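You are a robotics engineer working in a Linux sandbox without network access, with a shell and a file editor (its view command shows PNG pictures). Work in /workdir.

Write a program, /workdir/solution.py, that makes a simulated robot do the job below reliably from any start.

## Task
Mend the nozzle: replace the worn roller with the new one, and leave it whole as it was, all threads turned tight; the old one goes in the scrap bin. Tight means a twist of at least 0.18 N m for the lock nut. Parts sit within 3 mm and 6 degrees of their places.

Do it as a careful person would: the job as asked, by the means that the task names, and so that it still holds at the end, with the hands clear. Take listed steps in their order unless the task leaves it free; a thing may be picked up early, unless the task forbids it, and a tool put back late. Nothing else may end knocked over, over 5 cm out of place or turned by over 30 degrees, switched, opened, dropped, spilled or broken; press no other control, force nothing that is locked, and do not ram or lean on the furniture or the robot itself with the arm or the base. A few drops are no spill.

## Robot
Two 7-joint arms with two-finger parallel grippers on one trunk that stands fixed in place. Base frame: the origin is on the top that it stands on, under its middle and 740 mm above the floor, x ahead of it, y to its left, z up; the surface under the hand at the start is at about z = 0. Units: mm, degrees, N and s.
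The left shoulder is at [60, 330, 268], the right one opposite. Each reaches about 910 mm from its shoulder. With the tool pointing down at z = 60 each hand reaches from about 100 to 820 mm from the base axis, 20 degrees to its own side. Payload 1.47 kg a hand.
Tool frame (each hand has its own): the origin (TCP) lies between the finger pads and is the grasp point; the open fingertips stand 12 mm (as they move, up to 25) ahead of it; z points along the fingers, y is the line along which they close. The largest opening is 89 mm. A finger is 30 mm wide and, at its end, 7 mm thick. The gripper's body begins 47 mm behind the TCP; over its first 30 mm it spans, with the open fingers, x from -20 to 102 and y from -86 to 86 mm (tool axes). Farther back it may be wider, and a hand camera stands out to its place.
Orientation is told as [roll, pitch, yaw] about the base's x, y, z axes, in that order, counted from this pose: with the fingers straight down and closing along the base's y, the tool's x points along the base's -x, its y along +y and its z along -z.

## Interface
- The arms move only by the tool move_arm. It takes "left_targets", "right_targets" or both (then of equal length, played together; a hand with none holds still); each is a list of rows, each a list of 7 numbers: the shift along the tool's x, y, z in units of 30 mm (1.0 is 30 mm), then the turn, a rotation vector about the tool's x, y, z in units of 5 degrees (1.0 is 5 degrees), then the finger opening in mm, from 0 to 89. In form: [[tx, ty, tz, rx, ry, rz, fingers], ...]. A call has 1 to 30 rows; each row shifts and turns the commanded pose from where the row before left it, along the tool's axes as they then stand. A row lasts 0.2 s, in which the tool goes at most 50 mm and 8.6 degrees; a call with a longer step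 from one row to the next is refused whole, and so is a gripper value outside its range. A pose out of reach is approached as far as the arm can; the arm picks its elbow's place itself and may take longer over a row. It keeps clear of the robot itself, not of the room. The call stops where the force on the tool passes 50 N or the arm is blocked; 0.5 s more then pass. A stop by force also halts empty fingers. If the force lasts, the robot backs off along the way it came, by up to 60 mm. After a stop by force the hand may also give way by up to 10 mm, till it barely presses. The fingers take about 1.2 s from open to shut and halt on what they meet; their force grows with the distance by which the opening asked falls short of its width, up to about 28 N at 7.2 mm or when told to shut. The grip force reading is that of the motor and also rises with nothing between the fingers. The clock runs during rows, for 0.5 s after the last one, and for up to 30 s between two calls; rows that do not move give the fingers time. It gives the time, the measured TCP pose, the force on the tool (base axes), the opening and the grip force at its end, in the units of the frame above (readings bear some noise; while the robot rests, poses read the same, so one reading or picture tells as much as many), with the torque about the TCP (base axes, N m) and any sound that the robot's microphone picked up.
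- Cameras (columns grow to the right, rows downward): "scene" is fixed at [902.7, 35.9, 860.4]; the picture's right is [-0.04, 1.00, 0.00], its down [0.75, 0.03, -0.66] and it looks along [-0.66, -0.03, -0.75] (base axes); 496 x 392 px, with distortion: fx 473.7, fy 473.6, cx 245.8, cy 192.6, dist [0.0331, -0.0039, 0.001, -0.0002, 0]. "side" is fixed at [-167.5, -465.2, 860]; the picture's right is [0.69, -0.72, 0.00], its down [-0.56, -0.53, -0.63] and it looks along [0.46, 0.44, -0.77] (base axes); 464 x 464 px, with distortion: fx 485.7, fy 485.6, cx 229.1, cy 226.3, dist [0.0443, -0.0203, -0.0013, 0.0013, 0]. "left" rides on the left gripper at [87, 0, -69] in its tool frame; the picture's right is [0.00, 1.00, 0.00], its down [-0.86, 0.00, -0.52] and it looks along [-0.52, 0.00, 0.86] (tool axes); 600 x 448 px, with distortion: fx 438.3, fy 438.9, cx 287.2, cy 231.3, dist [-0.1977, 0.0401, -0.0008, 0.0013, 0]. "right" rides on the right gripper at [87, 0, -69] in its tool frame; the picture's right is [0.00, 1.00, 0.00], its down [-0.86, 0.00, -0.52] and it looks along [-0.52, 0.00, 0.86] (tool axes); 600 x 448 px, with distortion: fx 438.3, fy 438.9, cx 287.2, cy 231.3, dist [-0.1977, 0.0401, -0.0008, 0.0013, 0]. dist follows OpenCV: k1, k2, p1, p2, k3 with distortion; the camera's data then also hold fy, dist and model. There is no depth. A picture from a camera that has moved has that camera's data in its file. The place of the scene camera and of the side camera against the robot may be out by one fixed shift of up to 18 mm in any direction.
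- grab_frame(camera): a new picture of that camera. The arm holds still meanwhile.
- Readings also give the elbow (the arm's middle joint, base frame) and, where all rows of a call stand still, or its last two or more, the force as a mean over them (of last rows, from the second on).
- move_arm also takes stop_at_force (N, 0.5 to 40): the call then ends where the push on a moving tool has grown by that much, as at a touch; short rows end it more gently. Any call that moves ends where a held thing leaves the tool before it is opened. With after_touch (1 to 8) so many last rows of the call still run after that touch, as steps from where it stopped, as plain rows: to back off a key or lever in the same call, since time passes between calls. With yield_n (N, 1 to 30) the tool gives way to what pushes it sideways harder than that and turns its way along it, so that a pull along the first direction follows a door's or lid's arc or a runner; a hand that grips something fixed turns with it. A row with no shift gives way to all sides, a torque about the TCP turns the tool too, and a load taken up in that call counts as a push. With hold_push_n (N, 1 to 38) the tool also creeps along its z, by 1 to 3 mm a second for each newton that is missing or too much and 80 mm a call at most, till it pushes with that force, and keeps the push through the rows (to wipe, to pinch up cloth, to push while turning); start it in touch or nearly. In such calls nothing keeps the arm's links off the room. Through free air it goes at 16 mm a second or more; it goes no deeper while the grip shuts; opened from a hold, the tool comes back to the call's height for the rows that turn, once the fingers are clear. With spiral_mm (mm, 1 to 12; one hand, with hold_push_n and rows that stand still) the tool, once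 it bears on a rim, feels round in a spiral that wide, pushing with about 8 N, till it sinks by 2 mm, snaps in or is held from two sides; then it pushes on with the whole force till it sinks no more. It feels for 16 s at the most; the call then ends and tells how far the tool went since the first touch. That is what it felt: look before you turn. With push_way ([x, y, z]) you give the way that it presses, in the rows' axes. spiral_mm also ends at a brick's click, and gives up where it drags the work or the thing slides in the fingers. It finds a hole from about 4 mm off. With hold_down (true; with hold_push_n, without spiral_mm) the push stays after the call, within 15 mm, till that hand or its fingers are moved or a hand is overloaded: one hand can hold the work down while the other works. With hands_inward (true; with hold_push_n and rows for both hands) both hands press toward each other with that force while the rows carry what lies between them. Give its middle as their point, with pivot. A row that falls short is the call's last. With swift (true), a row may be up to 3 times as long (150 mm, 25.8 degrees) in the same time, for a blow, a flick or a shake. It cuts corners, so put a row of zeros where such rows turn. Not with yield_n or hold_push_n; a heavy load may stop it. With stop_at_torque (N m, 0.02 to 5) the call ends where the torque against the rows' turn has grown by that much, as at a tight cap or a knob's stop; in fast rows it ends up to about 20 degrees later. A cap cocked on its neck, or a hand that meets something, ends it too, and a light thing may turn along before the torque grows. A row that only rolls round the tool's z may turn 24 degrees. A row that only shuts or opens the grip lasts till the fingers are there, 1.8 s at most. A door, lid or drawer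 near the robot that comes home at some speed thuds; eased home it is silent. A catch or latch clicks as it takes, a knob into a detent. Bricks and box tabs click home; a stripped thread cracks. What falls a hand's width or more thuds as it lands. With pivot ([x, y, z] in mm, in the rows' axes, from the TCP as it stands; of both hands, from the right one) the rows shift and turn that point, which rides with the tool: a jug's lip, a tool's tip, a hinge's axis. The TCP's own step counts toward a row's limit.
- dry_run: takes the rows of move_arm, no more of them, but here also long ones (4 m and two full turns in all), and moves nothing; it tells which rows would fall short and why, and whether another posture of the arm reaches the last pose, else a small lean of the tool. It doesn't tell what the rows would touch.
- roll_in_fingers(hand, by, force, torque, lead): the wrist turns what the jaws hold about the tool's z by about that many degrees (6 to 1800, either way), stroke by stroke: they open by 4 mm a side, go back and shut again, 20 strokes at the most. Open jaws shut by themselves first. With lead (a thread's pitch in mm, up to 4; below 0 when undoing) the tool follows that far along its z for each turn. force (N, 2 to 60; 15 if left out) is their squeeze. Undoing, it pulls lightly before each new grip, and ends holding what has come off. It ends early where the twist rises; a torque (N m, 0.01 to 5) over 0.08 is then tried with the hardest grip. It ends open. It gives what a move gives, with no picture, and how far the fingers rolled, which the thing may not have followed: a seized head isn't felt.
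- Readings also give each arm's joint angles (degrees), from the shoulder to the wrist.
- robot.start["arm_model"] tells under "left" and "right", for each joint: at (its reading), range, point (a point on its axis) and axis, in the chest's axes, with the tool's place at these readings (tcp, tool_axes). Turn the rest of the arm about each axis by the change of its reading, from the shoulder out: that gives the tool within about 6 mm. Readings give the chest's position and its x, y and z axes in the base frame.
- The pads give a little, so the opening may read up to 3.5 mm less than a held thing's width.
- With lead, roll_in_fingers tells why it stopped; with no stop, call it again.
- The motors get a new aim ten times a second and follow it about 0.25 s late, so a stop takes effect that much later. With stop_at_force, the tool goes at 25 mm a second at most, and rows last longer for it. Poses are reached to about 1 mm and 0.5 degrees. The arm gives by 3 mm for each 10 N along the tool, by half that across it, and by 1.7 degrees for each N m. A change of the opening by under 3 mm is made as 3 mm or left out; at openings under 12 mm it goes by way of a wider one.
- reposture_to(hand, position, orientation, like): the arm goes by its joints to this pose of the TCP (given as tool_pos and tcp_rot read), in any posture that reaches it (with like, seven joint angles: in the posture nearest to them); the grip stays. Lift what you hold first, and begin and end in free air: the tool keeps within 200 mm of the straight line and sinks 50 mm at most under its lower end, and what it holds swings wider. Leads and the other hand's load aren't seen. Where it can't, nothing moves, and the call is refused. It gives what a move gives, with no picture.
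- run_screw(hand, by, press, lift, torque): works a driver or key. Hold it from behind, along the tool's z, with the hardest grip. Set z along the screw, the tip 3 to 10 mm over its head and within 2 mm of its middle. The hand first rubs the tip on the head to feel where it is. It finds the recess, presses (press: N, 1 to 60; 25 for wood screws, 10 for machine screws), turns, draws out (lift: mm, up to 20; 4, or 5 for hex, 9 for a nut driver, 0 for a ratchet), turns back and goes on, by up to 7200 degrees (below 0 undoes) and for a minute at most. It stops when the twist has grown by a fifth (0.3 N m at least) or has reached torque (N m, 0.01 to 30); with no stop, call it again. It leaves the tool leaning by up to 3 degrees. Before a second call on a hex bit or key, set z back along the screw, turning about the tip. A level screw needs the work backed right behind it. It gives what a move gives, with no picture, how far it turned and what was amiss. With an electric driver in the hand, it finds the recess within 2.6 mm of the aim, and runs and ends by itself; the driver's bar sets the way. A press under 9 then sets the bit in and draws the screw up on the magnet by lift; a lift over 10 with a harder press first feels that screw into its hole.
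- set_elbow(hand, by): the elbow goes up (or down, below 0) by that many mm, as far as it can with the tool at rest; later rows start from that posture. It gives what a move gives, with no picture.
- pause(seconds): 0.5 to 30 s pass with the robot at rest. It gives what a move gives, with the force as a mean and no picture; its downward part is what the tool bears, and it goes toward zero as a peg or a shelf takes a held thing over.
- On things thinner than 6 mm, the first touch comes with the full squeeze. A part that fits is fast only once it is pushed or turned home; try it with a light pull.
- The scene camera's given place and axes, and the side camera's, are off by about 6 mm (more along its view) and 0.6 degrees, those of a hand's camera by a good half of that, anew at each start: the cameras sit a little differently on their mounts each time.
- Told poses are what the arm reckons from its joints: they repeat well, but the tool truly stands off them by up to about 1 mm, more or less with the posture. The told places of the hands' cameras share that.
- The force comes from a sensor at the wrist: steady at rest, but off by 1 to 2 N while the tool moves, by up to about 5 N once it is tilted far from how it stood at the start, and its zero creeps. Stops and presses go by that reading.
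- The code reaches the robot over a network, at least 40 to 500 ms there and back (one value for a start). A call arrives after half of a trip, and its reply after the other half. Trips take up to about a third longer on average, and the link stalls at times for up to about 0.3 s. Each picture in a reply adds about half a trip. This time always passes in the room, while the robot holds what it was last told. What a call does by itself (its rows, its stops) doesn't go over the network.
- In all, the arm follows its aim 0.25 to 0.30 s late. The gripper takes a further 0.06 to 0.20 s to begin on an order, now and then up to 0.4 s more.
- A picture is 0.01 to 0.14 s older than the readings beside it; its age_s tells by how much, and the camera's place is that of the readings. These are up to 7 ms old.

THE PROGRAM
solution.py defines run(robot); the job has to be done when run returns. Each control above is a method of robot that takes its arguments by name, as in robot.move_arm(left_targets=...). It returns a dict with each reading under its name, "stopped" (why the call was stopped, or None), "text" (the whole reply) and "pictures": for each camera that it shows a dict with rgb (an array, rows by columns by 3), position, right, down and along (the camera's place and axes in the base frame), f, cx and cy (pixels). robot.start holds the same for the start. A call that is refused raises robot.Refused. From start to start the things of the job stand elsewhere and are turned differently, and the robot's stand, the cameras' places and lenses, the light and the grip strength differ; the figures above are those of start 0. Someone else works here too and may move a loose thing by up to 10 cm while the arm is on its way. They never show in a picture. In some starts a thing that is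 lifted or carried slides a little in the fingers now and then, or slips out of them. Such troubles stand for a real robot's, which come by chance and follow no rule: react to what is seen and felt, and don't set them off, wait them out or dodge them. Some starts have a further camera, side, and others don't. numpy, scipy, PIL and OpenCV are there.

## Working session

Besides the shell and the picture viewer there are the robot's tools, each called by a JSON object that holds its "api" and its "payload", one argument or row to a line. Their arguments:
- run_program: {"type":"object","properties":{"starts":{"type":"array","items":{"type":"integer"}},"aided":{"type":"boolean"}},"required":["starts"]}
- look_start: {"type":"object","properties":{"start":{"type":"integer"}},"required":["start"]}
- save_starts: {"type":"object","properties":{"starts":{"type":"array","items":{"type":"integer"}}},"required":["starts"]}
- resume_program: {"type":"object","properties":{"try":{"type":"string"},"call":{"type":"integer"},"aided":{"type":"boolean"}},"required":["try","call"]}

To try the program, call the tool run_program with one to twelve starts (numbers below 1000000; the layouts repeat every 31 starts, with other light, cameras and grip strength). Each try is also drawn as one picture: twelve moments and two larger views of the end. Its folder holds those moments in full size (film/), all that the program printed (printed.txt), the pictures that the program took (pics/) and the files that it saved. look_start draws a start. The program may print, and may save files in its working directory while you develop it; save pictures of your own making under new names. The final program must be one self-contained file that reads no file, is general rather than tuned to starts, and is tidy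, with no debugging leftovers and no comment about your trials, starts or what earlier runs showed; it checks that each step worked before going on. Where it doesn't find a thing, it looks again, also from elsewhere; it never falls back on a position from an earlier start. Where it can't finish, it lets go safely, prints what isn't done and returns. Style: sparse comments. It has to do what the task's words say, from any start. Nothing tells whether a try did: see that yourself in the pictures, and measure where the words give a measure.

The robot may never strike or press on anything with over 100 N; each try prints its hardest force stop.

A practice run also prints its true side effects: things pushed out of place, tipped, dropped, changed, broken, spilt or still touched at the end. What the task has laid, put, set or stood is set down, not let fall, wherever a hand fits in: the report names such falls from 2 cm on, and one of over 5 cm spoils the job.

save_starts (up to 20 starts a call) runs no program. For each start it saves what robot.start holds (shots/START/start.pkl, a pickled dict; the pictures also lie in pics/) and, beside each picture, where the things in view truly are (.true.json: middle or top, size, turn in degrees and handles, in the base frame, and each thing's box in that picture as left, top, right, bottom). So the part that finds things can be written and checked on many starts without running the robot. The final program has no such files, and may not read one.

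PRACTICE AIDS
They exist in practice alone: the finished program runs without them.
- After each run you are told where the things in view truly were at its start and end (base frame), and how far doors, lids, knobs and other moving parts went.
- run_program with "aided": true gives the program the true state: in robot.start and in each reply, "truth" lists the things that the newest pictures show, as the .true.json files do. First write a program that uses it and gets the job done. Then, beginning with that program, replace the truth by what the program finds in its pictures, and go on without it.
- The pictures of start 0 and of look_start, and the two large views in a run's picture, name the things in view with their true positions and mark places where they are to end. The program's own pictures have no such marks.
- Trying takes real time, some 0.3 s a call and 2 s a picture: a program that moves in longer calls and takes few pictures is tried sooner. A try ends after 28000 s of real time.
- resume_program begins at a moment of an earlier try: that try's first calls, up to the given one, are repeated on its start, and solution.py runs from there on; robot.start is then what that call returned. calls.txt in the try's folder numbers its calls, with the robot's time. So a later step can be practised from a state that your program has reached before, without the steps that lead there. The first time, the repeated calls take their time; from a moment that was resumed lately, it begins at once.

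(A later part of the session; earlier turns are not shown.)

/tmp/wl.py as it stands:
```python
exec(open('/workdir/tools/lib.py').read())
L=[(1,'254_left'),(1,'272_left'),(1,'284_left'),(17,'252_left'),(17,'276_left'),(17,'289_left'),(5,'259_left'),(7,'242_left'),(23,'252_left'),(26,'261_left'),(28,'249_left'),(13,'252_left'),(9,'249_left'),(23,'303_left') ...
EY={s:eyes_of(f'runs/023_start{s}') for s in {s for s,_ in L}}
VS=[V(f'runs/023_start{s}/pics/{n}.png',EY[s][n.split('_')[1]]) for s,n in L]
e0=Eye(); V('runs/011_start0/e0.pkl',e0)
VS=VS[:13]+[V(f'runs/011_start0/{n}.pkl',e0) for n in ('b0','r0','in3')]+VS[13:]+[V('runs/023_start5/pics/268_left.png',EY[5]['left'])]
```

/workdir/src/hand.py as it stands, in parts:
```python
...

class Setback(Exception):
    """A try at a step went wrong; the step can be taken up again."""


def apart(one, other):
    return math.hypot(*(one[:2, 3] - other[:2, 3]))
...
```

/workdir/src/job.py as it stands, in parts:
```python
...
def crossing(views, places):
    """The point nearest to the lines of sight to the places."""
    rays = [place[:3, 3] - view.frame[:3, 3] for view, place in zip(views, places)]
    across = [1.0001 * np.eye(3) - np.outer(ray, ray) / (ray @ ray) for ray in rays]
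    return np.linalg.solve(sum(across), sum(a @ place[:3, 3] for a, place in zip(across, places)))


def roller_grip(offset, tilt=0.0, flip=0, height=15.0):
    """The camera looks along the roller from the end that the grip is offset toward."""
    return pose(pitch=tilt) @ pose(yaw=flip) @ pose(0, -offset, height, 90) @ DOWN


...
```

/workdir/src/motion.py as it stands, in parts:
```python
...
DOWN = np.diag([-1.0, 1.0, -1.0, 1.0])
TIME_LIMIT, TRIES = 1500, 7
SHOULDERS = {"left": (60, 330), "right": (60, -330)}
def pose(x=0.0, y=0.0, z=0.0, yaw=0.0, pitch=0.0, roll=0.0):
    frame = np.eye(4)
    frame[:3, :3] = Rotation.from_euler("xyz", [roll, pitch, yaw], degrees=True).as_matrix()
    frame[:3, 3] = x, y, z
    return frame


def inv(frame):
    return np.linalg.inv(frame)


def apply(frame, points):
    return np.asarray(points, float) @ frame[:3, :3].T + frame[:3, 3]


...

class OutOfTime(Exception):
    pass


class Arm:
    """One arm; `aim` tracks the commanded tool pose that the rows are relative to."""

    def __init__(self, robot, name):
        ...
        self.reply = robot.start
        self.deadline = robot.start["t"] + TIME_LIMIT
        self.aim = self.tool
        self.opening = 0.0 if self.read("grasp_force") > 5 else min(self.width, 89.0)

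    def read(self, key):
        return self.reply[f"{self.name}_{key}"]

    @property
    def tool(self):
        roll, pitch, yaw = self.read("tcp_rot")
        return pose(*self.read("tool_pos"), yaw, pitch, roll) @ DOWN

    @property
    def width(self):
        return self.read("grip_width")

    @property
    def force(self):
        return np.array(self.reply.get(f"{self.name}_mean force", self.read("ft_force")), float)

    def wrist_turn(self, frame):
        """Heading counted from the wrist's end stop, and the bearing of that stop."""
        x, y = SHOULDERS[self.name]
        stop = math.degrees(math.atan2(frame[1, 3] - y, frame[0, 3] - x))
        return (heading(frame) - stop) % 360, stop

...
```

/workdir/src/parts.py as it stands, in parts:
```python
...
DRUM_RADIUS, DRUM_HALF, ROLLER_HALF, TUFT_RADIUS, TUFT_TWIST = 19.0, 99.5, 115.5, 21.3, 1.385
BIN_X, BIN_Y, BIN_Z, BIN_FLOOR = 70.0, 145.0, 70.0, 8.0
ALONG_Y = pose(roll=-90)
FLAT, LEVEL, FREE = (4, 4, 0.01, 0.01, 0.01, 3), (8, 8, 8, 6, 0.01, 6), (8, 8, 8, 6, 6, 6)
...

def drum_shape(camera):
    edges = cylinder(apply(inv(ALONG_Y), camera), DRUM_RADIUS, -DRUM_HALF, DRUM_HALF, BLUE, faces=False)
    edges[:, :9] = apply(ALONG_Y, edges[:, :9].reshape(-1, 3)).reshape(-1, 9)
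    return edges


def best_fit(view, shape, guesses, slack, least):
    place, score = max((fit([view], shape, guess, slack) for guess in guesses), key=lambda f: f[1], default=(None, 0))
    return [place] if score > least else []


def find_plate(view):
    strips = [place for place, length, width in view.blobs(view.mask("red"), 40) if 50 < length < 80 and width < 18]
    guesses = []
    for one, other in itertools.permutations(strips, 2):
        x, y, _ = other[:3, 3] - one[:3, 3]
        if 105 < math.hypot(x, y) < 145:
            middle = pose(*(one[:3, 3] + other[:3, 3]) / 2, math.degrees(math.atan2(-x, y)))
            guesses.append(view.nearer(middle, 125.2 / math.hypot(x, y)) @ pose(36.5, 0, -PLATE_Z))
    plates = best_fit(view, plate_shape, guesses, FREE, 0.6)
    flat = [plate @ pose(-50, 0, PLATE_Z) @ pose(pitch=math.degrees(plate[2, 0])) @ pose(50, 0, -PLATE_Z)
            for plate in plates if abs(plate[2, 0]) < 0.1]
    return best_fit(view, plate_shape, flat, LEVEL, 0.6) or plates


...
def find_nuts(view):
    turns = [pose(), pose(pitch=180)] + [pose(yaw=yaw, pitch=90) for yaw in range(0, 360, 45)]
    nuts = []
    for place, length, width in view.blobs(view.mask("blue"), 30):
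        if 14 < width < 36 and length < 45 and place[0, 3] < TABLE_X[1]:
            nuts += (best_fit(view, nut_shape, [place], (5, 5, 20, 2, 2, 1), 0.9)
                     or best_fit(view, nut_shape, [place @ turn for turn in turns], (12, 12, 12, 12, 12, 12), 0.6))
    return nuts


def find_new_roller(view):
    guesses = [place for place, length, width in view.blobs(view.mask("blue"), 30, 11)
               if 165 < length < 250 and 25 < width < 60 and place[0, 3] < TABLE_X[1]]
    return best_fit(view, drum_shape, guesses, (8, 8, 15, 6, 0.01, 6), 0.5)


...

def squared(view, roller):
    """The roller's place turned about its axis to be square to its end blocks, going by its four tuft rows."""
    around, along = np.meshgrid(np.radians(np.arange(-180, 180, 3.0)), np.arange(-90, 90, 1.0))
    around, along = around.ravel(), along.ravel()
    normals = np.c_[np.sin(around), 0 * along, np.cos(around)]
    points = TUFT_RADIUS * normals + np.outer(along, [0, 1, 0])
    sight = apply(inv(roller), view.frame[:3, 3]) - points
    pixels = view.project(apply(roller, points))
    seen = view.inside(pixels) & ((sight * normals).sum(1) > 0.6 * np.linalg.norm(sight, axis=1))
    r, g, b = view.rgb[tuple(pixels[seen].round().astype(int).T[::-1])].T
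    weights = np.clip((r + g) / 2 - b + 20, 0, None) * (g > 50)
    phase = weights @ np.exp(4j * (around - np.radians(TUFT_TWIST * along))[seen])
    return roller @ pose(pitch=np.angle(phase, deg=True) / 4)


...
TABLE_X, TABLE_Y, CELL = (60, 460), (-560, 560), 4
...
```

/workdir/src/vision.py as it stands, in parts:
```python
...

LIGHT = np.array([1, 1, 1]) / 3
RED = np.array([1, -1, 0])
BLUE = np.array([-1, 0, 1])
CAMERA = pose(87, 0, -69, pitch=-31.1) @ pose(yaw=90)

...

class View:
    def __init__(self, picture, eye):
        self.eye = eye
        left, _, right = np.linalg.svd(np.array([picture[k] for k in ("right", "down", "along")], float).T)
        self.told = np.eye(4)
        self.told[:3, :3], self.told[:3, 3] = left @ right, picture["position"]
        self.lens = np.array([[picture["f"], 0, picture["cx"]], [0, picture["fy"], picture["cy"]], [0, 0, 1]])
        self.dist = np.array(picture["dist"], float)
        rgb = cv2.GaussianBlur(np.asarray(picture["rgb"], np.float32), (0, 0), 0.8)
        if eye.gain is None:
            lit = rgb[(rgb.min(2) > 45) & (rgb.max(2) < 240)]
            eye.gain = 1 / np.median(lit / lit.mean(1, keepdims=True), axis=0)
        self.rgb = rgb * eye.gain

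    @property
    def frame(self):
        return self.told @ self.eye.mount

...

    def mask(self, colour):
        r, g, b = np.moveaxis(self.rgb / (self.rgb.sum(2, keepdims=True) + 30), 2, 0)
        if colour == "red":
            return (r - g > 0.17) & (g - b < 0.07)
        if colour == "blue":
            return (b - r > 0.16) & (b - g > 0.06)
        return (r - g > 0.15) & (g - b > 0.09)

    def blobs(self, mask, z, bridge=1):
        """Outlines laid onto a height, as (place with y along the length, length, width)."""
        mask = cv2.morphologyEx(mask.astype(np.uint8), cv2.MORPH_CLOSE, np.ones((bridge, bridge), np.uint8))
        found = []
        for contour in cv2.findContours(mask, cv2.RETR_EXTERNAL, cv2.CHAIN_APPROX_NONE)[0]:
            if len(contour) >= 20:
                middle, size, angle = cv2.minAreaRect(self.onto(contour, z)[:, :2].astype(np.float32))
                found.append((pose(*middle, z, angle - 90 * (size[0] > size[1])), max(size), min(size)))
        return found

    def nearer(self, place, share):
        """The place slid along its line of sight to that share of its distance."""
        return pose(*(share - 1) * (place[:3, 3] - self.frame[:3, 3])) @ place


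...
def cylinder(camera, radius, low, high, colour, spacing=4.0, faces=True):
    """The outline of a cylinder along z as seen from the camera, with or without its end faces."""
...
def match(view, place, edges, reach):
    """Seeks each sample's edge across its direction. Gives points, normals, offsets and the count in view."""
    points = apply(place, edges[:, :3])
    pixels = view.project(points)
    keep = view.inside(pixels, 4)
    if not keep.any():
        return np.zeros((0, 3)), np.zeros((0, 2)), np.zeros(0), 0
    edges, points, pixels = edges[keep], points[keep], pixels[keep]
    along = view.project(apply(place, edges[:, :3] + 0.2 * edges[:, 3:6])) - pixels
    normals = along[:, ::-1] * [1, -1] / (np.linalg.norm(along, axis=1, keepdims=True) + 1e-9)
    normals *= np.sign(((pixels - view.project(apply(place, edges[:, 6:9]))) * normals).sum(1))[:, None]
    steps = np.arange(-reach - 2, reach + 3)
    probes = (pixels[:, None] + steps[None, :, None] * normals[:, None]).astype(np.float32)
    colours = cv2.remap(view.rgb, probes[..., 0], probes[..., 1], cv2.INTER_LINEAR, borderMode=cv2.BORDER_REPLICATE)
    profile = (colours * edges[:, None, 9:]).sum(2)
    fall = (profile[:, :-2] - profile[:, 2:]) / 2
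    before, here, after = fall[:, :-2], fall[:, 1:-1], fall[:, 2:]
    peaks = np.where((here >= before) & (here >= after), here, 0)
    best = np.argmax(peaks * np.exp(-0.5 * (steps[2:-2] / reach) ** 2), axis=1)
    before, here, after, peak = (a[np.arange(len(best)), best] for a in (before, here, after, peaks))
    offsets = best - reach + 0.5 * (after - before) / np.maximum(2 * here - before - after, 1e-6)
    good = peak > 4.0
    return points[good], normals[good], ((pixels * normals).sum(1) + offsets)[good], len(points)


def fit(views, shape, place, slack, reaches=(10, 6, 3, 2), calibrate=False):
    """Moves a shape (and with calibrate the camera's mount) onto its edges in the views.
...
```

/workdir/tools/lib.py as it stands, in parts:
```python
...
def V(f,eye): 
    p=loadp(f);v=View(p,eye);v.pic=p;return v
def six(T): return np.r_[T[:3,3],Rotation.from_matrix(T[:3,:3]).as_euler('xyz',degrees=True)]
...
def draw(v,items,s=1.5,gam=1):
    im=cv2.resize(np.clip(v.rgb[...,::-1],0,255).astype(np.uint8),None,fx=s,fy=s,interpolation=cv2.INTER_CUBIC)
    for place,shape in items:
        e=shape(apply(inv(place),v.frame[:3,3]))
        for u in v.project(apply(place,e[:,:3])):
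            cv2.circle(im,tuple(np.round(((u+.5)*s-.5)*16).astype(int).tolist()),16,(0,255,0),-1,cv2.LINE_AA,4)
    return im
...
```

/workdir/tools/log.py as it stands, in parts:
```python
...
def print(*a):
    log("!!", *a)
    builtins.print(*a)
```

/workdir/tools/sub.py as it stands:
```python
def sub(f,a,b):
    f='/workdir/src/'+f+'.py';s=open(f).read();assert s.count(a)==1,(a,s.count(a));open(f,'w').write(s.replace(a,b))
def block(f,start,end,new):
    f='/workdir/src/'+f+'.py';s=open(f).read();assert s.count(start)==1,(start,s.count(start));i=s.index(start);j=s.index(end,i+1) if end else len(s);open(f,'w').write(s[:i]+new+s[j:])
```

```bash
cd /workdir; cp -r src /tmp/src_023; python3 - <<'E'
exec(open('tools/sub.py').read())
M,Vi,P,H,J=[f'src/{n}.py' for n in ('motion','vision','parts','hand','job')]
sub(M,"TIME_LIMIT, TRIES = 1500, 7","TIME_LIMIT, TRIES = 2400, 8")
sub(M,'''class OutOfTime(Exception):
    pass
''','''class OutOfTime(Exception):
    pass


class Setback(Exception):
    """A try at a step went wrong; the step can be taken up again."""
''')
sub(H,'''class Setback(Exception):
    """A try at a step went wrong; the step can be taken up again."""


''','')
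# tan channel
sub(Vi,'''LIGHT = np.array([1, 1, 1]) / 3
RED = np.array([1, -1, 0])
BLUE = np.array([-1, 0, 1])
''','''LIGHT, RED, BLUE, TAN = np.array([[1 / 3, 1 / 3, 1 / 3, 0], [1, -1, 0, 0], [-1, 0, 1, 0], [0, 0, 0, 45]])
''')
sub(Vi,'''        self.rgb = rgb * eye.gain
''','''        self.rgb = rgb * eye.gain
        r, g, b = shares(cv2.GaussianBlur(self.rgb, (0, 0), 1.2))
        self.tan = np.clip(np.min([(g - b) / 0.018, (0.1 - r + g) / 0.05, (0.06 - g + b) / 0.02], axis=0), 0, 1)
        self.layers = np.dstack([self.rgb, self.tan])
''')
sub(Vi,'''class View:
''','''def shares(rgb):
    return np.moveaxis(rgb / (rgb.sum(2, keepdims=True) + 30), 2, 0)


class View:
''')
block(Vi,"    def mask(self, colour):","    def blobs(",'''    @property
    def red(self):
        r, g, b = shares(self.rgb)
        return (r - g > 0.17) & (g - b < 0.07)

    @property
    def blue(self):
        r, g, b = shares(self.rgb)
        return (b - r > 0.16) & (b - g > 0.06)

''')
sub(Vi,"colours = cv2.remap(view.rgb, probes[..., 0], probes[..., 1], cv2.INTER_LINEAR, borderMode=cv2.BORDER_REPLICATE)",
       "colours = cv2.remap(view.layers, probes, None, cv2.INTER_LINEAR, borderMode=cv2.BORDER_REPLICATE)")
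s=open(P).read().replace('view.mask("red")','view.red').replace('view.mask("blue")','view.blue');open(P,'w').write(s)
sub(P,'''def drum_shape(camera):
    edges = cylinder(apply(inv(ALONG_Y), camera), DRUM_RADIUS, -DRUM_HALF, DRUM_HALF, BLUE, faces=False)
    edges[:, :9] = apply(ALONG_Y, edges[:, :9].reshape(-1, 3)).reshape(-1, 9)
    return edges
''','''def drum_shape(camera, colour=BLUE):
    edges = cylinder(apply(inv(ALONG_Y), camera), DRUM_RADIUS, -DRUM_HALF, DRUM_HALF, colour, faces=False)
    edges[:, :9] = apply(ALONG_Y, edges[:, :9].reshape(-1, 3)).reshape(-1, 9)
    return edges


def worn_shape(camera):
    return drum_shape(camera, TAN)
''')
block(P,"def find_new_roller(view):","def squared(",'''def find_roller(view, masks, shape):
    guesses = [view.nearer(place, share) for mask in masks for place, length, width in view.blobs(mask, 30, 11)
               if 150 < length < 290 and 25 < width < 70 and place[0, 3] < FAR_X
               for share in (1, 2.1 * DRUM_HALF / length)]
    return best_fit(view, shape, guesses, (8, 8, 15, 10, 0.01, 6), 0.5)


def find_new_roller(view):
    return find_roller(view, [view.blue], drum_shape)


def find_worn_roller(view):
    masks = [cv2.morphologyEx((view.tan > least).astype(np.uint8), cv2.MORPH_OPEN, np.ones((9, 9), np.uint8))
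             for least in (0.3, 0.6, 0.9)]
    return find_roller(view, masks, worn_shape)


''')
sub(P,"and length < 45 and place[0, 3] < TABLE_X[1]:","and length < 45 and place[0, 3] < FAR_X:")
sub(P,"ALONG_Y = pose(roll=-90)","FAR_X = 505\nALONG_Y = pose(roll=-90)")
E
cat > /tmp/t.py <<'E'
exec(open('/tmp/wl.py').read())
ims=[]
import time
for v in VS:
    t=time.time();f=find_worn_roller(v)
    print([ (six(p),round(fit([v],worn_shape,p,LEVEL,(2,))[1],2)) for p in f],round(time.time()-t,2))
    ims.append(draw(v,[(p,worn_shape) for p in f],0.6))
cv2.imwrite('/tmp/a.png',np.vstack([np.hstack(ims[i:i+5]) for i in range(0,20,5)]))
E
python3 /tmp/t.py
```

```text
Traceback (most recent call last):
  File "<stdin>", line 3, in <module>
  File "<string>", line 2, in sub
FileNotFoundError: [Errno 2] No such file or directory: '/workdir/src/src/motion.py.py'
Traceback (most recent call last):
  File "/tmp/t.py", line 6, in <module>
    print([ (six(p),round(fit([v],worn_shape,p,LEVEL,(2,))[1],2)) for p in f],round(time.time()-t,2))
                                  ^^^^^^^^^^
NameError: name 'worn_shape' is not defined. Did you mean: 'bin_shape'?
```

```bash
cd /workdir; cat tools/sub.py; python3 - <<'E'
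exec(open('tools/sub.py').read())
M,Vi,P,H,J='motion','vision','parts','hand','job'
sub(M,"TIME_LIMIT, TRIES = 1500, 7","TIME_LIMIT, TRIES = 2400, 8")
sub(M,'''class OutOfTime(Exception):
    pass
''','''class OutOfTime(Exception):
    pass


class Setback(Exception):
    """A try at a step went wrong; the step can be taken up again."""
''')
sub(H,'''class Setback(Exception):
    """A try at a step went wrong; the step can be taken up again."""


''','')
# tan channel
sub(Vi,'''LIGHT = np.array([1, 1, 1]) / 3
RED = np.array([1, -1, 0])
BLUE = np.array([-1, 0, 1])
''','''LIGHT, RED, BLUE, TAN = np.array([[1 / 3, 1 / 3, 1 / 3, 0], [1, -1, 0, 0], [-1, 0, 1, 0], [0, 0, 0, 45]])
''')
sub(Vi,'''        self.rgb = rgb * eye.gain
''','''        self.rgb = rgb * eye.gain
        r, g, b = shares(cv2.GaussianBlur(self.rgb, (0, 0), 1.2))
        self.tan = np.clip(np.min([(g - b) / 0.018, (0.1 - r + g) / 0.05, (0.06 - g + b) / 0.02], axis=0), 0, 1)
        self.layers = np.dstack([self.rgb, self.tan])
''')
sub(Vi,'''class View:
''','''def shares(rgb):
    return np.moveaxis(rgb / (rgb.sum(2, keepdims=True) + 30), 2, 0)


class View:
''')
block(Vi,"    def mask(self, colour):","    def blobs(",'''    @property
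    def red(self):
        r, g, b = shares(self.rgb)
        return (r - g > 0.17) & (g - b < 0.07)

    @property
    def blue(self):
        r, g, b = shares(self.rgb)
        return (b - r > 0.16) & (b - g > 0.06)

''')
sub(Vi,"colours = cv2.remap(view.rgb, probes[..., 0], probes[..., 1], cv2.INTER_LINEAR, borderMode=cv2.BORDER_REPLICATE)",
       "colours = cv2.remap(view.layers, probes, None, cv2.INTER_LINEAR, borderMode=cv2.BORDER_REPLICATE)")
s=open('src/parts.py').read().replace('view.mask("red")','view.red').replace('view.mask("blue")','view.blue');open('src/parts.py','w').write(s)
sub(P,'''def drum_shape(camera):
    edges = cylinder(apply(inv(ALONG_Y), camera), DRUM_RADIUS, -DRUM_HALF, DRUM_HALF, BLUE, faces=False)
    edges[:, :9] = apply(ALONG_Y, edges[:, :9].reshape(-1, 3)).reshape(-1, 9)
    return edges
''','''def drum_shape(camera, colour=BLUE):
    edges = cylinder(apply(inv(ALONG_Y), camera), DRUM_RADIUS, -DRUM_HALF, DRUM_HALF, colour, faces=False)
    edges[:, :9] = apply(ALONG_Y, edges[:, :9].reshape(-1, 3)).reshape(-1, 9)
    return edges


def worn_shape(camera):
    return drum_shape(camera, TAN)
''')
block(P,"def find_new_roller(view):","def squared(",'''def find_roller(view, masks, shape):
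    guesses = [view.nearer(place, share) for mask in masks for place, length, width in view.blobs(mask, 30, 11)
               if 150 < length < 290 and 25 < width < 70 and place[0, 3] < FAR_X
               for share in (1, 2.1 * DRUM_HALF / length)]
    return best_fit(view, shape, guesses, (8, 8, 15, 10, 0.01, 6), 0.5)


def find_new_roller(view):
    return find_roller(view, [view.blue], drum_shape)


def find_worn_roller(view):
    masks = [cv2.morphologyEx((view.tan > least).astype(np.uint8), cv2.MORPH_OPEN, np.ones((9, 9), np.uint8))
             for least in (0.3, 0.6, 0.9)]
    return find_roller(view, masks, worn_shape)


''')
sub(P,"and length < 45 and place[0, 3] < TABLE_X[1]:","and length < 45 and place[0, 3] < FAR_X:")
sub(P,"ALONG_Y = pose(roll=-90)","FAR_X = 505\nALONG_Y = pose(roll=-90)")
E
python3 /tmp/t.py
```

```text
def sub(f,a,b):
    f='/workdir/src/'+f+'.py';s=open(f).read();assert s.count(a)==1,(a,s.count(a));open(f,'w').write(s.replace(a,b))
def block(f,start,end,new):
    f='/workdir/src/'+f+'.py';s=open(f).read();assert s.count(start)==1,(start,s.count(start));i=s.index(start);j=s.index(end,i+1) if end else len(s);open(f,'w').write(s[:i]+new+s[j:])
[(array([281.4 ,  19.16,  28.04,  -0.19,   0.  ,   0.46]), np.float64(0.83))] 0.09
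[(array([393.02, 371.26,  28.27,   4.48,   0.01,   0.7 ]), np.float64(0.93))] 0.1
[(array([393.33, 370.32,  28.74,  -3.22,   0.01,   0.96]), np.float64(0.95))] 0.13
[] 0.09
[(array([396.03, 377.33,  44.17,  10.92,   0.01,   0.26]), np.float64(0.81))] 0.07
[(array([-130.37,  495.29,   -7.88,   -5.1 ,    0.04,    5.68]), np.float64(0.99))] 0.17
[(array([280.42, 142.95,  58.28,  16.52,   0.06,  -2.08]), np.float64(0.81))] 0.09
[(array([284.01,  72.6 ,  30.27,  -2.18,  -0.  ,   0.65]), np.float64(0.52))] 0.1
[(array([281.79,  19.13,  25.82,   0.46,   0.  ,   0.2 ]), np.float64(0.8))] 0.1
[(array([283.77,  18.68,  27.88,   0.48,   0.  ,   0.41]), np.float64(0.78))] 0.1
[(array([285.31, -31.89,  35.17,   4.05,   0.  ,   0.23]), np.float64(0.52))] 0.07
[(array([282.08, -31.99,  25.95,   1.53,  -0.  ,   0.13]), np.float64(0.53))] 0.1
[(array([282.25,  69.22,  25.45,   0.53,   0.  ,   0.34]), np.float64(0.79))] 0.11
[] 0.06
[(array([284.46,  22.23,  42.78,  -0.34,  -0.  ,  -0.18]), np.float64(0.68))] 0.06
[(array([502.96,  96.97,  16.29,  -0.2 ,   0.  , -10.7 ]), np.float64(0.67))] 0.05
[] 0.0
[] 0.0
[] 0.01
[] 0.01
```

View /tmp/a.png

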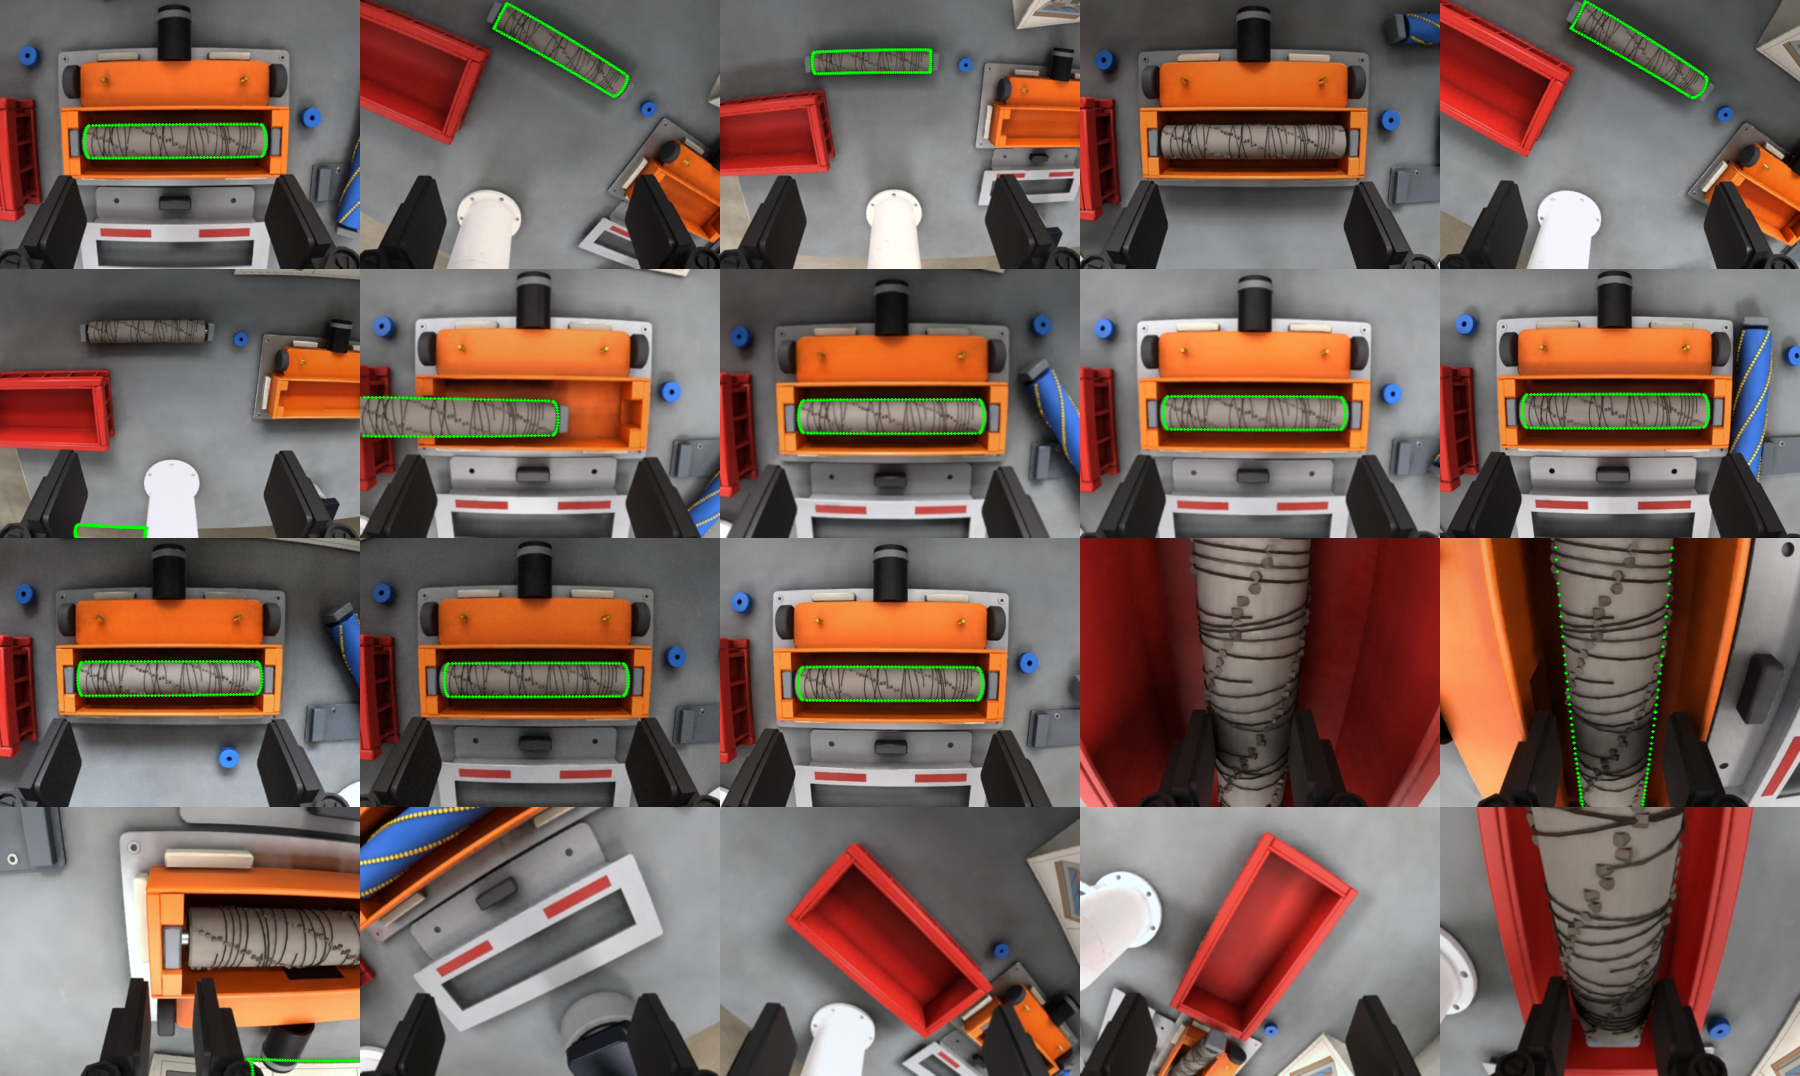

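```bash
cd /workdir; python3 - <<'E'
exec(open('tools/sub.py').read())
M,Vi,P,H,J='motion','vision','parts','hand','job'
sub(Vi,'''        r, g, b = shares(cv2.GaussianBlur(self.rgb, (0, 0), 1.2))
        self.tan = np.clip(np.min([(g - b) / 0.018, (0.1 - r + g) / 0.05, (0.06 - g + b) / 0.02], axis=0), 0, 1)
        self.layers = np.dstack([self.rgb, self.tan])
''','''        self.layers = np.dstack([self.rgb, -np.abs(self.rgb @ [0.945, -0.055, -1.055])])
''')
sub(Vi,"[0, 0, 0, 45]","[0, 0, 0, 2]")
sub(Vi,"    def blobs(",'''    def tan(self, least):
        r, g, b = shares(cv2.GaussianBlur(self.rgb, (0, 0), 1.2))
        mask = (g - b > least) & (g - b < 0.05) & (r - g < 0.08)
        return cv2.morphologyEx(mask.astype(np.uint8), cv2.MORPH_OPEN, np.ones((9, 9), np.uint8))

    def blobs(''')
block(P,"def find_worn_roller(view):","def squared(",'''def find_worn_roller(view):
    return find_roller(view, [view.tan(least) for least in (0.005, 0.011, 0.017)], worn_shape)


''')
sub(P,"FAR_X = 505\n","")
sub(P,"and length < 45 and place[0, 3] < FAR_X:","and length < 45 and at_hand(place):")
sub(P,"and place[0, 3] < FAR_X\n","and at_hand(place)\n")
sub(P,"def best_fit(",'''def at_hand(place):
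    return 30 < place[0, 3] < 505 and abs(place[1, 3]) < 660


def best_fit(''')
E
python3 /tmp/t.py
```

```text
[(array([283.3 ,  19.61,  46.  ,  -0.34,  -0.  ,   0.48]), np.float64(0.86))] 0.12
[(array([393.11, 373.72,  34.93,  -0.84,  -0.  ,   0.86]), np.float64(0.7))] 0.12
[(array([393.66, 372.04,  33.35,  -3.25,   0.01,   1.03]), np.float64(0.8))] 0.15
[(array([284.44,  19.96,  46.24,  -1.65,   0.  ,   0.21]), np.float64(0.72))] 0.14
[] 0.09
[] 0.1
[(array([282.46, 146.94,  71.14,  15.9 ,   0.34,  -1.61]), np.float64(0.75))] 0.13
[(array([285.45,  70.96,  46.57,  -0.89,  -0.  ,   0.52]), np.float64(0.8))] 0.12
[(array([283.89,  19.47,  45.03,   0.06,   0.  ,   0.15]), np.float64(0.83))] 0.13
[(array([286.24,  19.54,  45.38,  -0.04,   0.  ,   0.64]), np.float64(0.8))] 0.13
[(array([285.91, -29.81,  47.28,   0.14,  -0.  ,   0.4 ]), np.float64(0.69))] 0.09
[(array([283.16, -31.6 ,  41.14,  -0.5 ,  -0.  ,   0.17]), np.float64(0.76))] 0.16
[(array([284.46,  69.4 ,  45.14,   0.21,   0.  ,   0.26]), np.float64(0.86))] 0.13
[] 0.1
[(array([284.19,  22.11,  46.73,   0.94,   0.  ,  -0.11]), np.float64(0.59))] 0.12
[(array([518.05, 113.61,   7.24,  -2.16,  -0.03, -13.02]), np.float64(0.54))] 0.08
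[] 0.03
[] 0.03
[] 0.03
[] 0.03
```

```bash
cd /workdir; cat > /tmp/t2.py <<'E'
exec(open('/tmp/wl.py').read())
rows=[]
for i,(x,y) in ((4,(200,0)),(5,(110,30)),(1,(200,0))):
    v=VS[i]
    c=lambda a:cv2.resize(a[y:y+170,x:x+270],None,fx=2,fy=2,interpolation=cv2.INTER_CUBIC)
    g=lambda a:np.dstack([np.clip(a,0,255)]*3).astype(np.uint8)
    rows.append(np.hstack([c(np.clip(v.rgb[...,::-1]*1.5,0,255).astype(np.uint8)),c(g(255+v.layers[...,3]*10)),c(g((v.tan(.005)+v.tan(.011)+v.tan(.017))*85.))]))
    print([[(round(l),round(w)) for p,l,w in v.blobs(v.tan(t),30,11) if l>100] for t in (.005,.011,.017)])
cv2.imwrite('/tmp/a.png',np.vstack(rows))
E
python3 /tmp/t2.py
```

```text
[[(190, 78), (146, 61), (219, 91), (128, 79)], [(183, 77), (121, 40), (213, 44), (125, 77)], [(178, 76), (206, 41), (121, 74)]]
[[(283, 107), (257, 135), (313, 91), (263, 130), (208, 93), (240, 21)], [(216, 45), (192, 46), (306, 89), (168, 88), (205, 47), (238, 19)], [(214, 44), (189, 46), (303, 88), (202, 41), (236, 17)]]
[[(145, 73), (221, 122), (162, 80), (208, 41)], [(140, 68), (174, 52), (207, 39)], [(136, 67), (205, 37)]]
```

View /tmp/a.png

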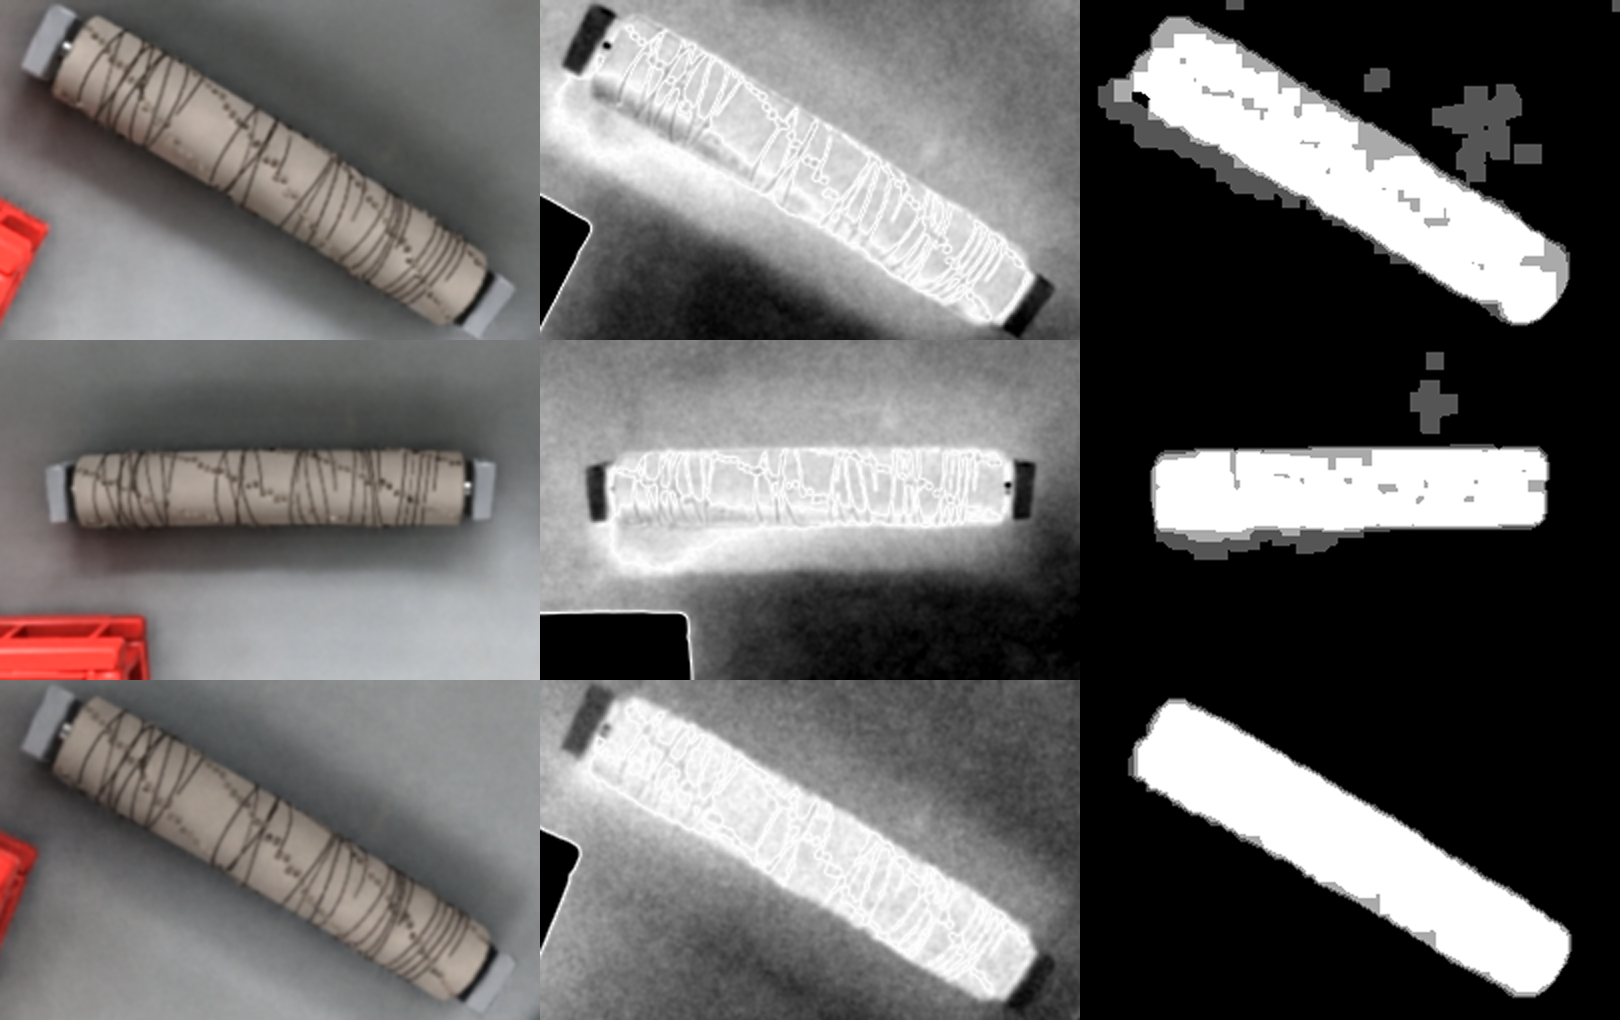

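```bash
cd /workdir; python3 - <<'E'
exec(open('tools/sub.py').read())
M,Vi,P,H,J='motion','vision','parts','hand','job'
sub(Vi,'''        self.layers = np.dstack([self.rgb, -np.abs(self.rgb @ [0.945, -0.055, -1.055])])
''','')
sub(Vi,"view.layers","view.rgb")
block(Vi,"LIGHT, RED, BLUE, TAN =","CAMERA =","LIGHT, RED, BLUE, TAN = np.array([[1 / 3, 1 / 3, 1 / 3], [1, -1, 0], [-1, 0, 1], [-0.7, 2, -0.6]])\n")
E
python3 /tmp/t.py; cat > /tmp/t2.py <<'E'
exec(open('/tmp/wl.py').read())
for pair in ((1,2),(4,5)):
    vs=[VS[i] for i in pair]; ps=[find_worn_roller(v) for v in vs]
    if all(ps):
        p,s=fit(vs,worn_shape,pose(*crossing(vs,[p[0] for p in ps])),LEVEL);print(six(p),s)
for s,n,grip in ((17,'262_left',roller_grip(0,0,0,29)),(1,'263_left',roller_grip(0,0,0,29)),(23,'259_left',roller_grip(0,0,0,17)),(7,'250_left',roller_grip(0,0,0,17)),(28,'257_left',roller_grip(0,0,0,17)),(26,'268_left',roller_grip(0,0,0,17)),(13,'261_left',roller_grip(0,0,0,29)),(5,'268_left',roller_grip(0,0,0,29))):
    v=V(f'runs/023_start{s}/pics/{n}.png',EY[s]['left']);e=v.tool@inv(grip)
    p,sc=fit([v],worn_shape,e,(0.5,0.5,4,8,0.01,0.5),(30,16,8,4,2));print(s,six(inv(e)@p),sc)
E
python3 /tmp/t2.py
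```

```text
[(array([282.13,  19.29,  35.44,  -0.11,  -0.  ,   0.32]), np.float64(0.95))] 0.12
[(array([392.87, 371.02,  18.42,  -1.65,  -0.  ,   0.71]), np.float64(0.76))] 0.14
[(array([392.49, 370.76,  18.47,   2.38,   0.01,   0.35]), np.float64(0.7))] 0.11
[(array([283.33,  19.31,  35.55,   0.81,   0.  ,  -0.03]), np.float64(0.93))] 0.12
[(array([395.67, 375.48,  18.05,  -0.8 ,  -0.  ,   0.2 ]), np.float64(0.88))] 0.09
[(array([395.54, 376.27,  18.57,   0.44,  -0.  ,   0.15]), np.float64(0.91))] 0.08
[(array([281.33, 145.31,  62.53,  16.53,   0.28,  -1.86]), np.float64(0.87))] 0.1
[(array([284.01,  70.89,  36.28,  -0.14,  -0.  ,   0.38]), np.float64(0.94))] 0.1
[(array([282.74,  18.98,  35.99,   0.91,   0.  ,  -0.02]), np.float64(0.9))] 0.1
[(array([284.98,  19.43,  35.49,   0.47,   0.  ,   0.37]), np.float64(0.92))] 0.1
[(array([284.5 , -29.34,  35.44,  -0.36,   0.  ,   0.39]), np.float64(0.94))] 0.08
[(array([282.52, -29.61,  35.3 ,   0.14,   0.  ,   0.08]), np.float64(0.92))] 0.13
[(array([283.18,  69.59,  35.19,   0.24,   0.  ,   0.12]), np.float64(0.94))] 0.11
[] 0.07
[(array([284.66,  22.08,  42.24,   2.52,  -0.01,   0.47]), np.float64(0.51))] 0.1
[(array([519.46, 111.63,  10.8 ,  -1.04,  -0.  , -11.91]), np.float64(0.67))] 0.06
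[] 0.03
[] 0.03
[] 0.03
[] 0.03
[392.76 370.94  19.37  -0.26   0.     0.64] 0.7196969696969697
[395.67 375.8   19.2    0.04  -0.     0.17] 0.8901515151515151
17 [ 0.08  0.01 -2.09  8.24  0.02 -0.29] 0.1891891891891892
1 [ 0.16  0.01 -3.75  7.97  0.04 -0.52] 0.23684210526315788
23 [-0.38 -0.    1.11  0.57 -0.    0.07] 0.5373134328358209
7 [-0.36  0.    1.1   0.92  0.   -0.19] 0.515625
28 [-0.29  0.    0.22  0.89  0.   -0.07] 0.5714285714285714
26 [-0.02  0.    0.15  0.25  0.   -0.06] 0.5692307692307692
13 [-0.19 -0.   -0.21  0.58 -0.    0.14] 0.5512820512820513
5 [  0.02  -0.01  -1.27 -18.76   0.09   0.57] 0.39622641509433965
```

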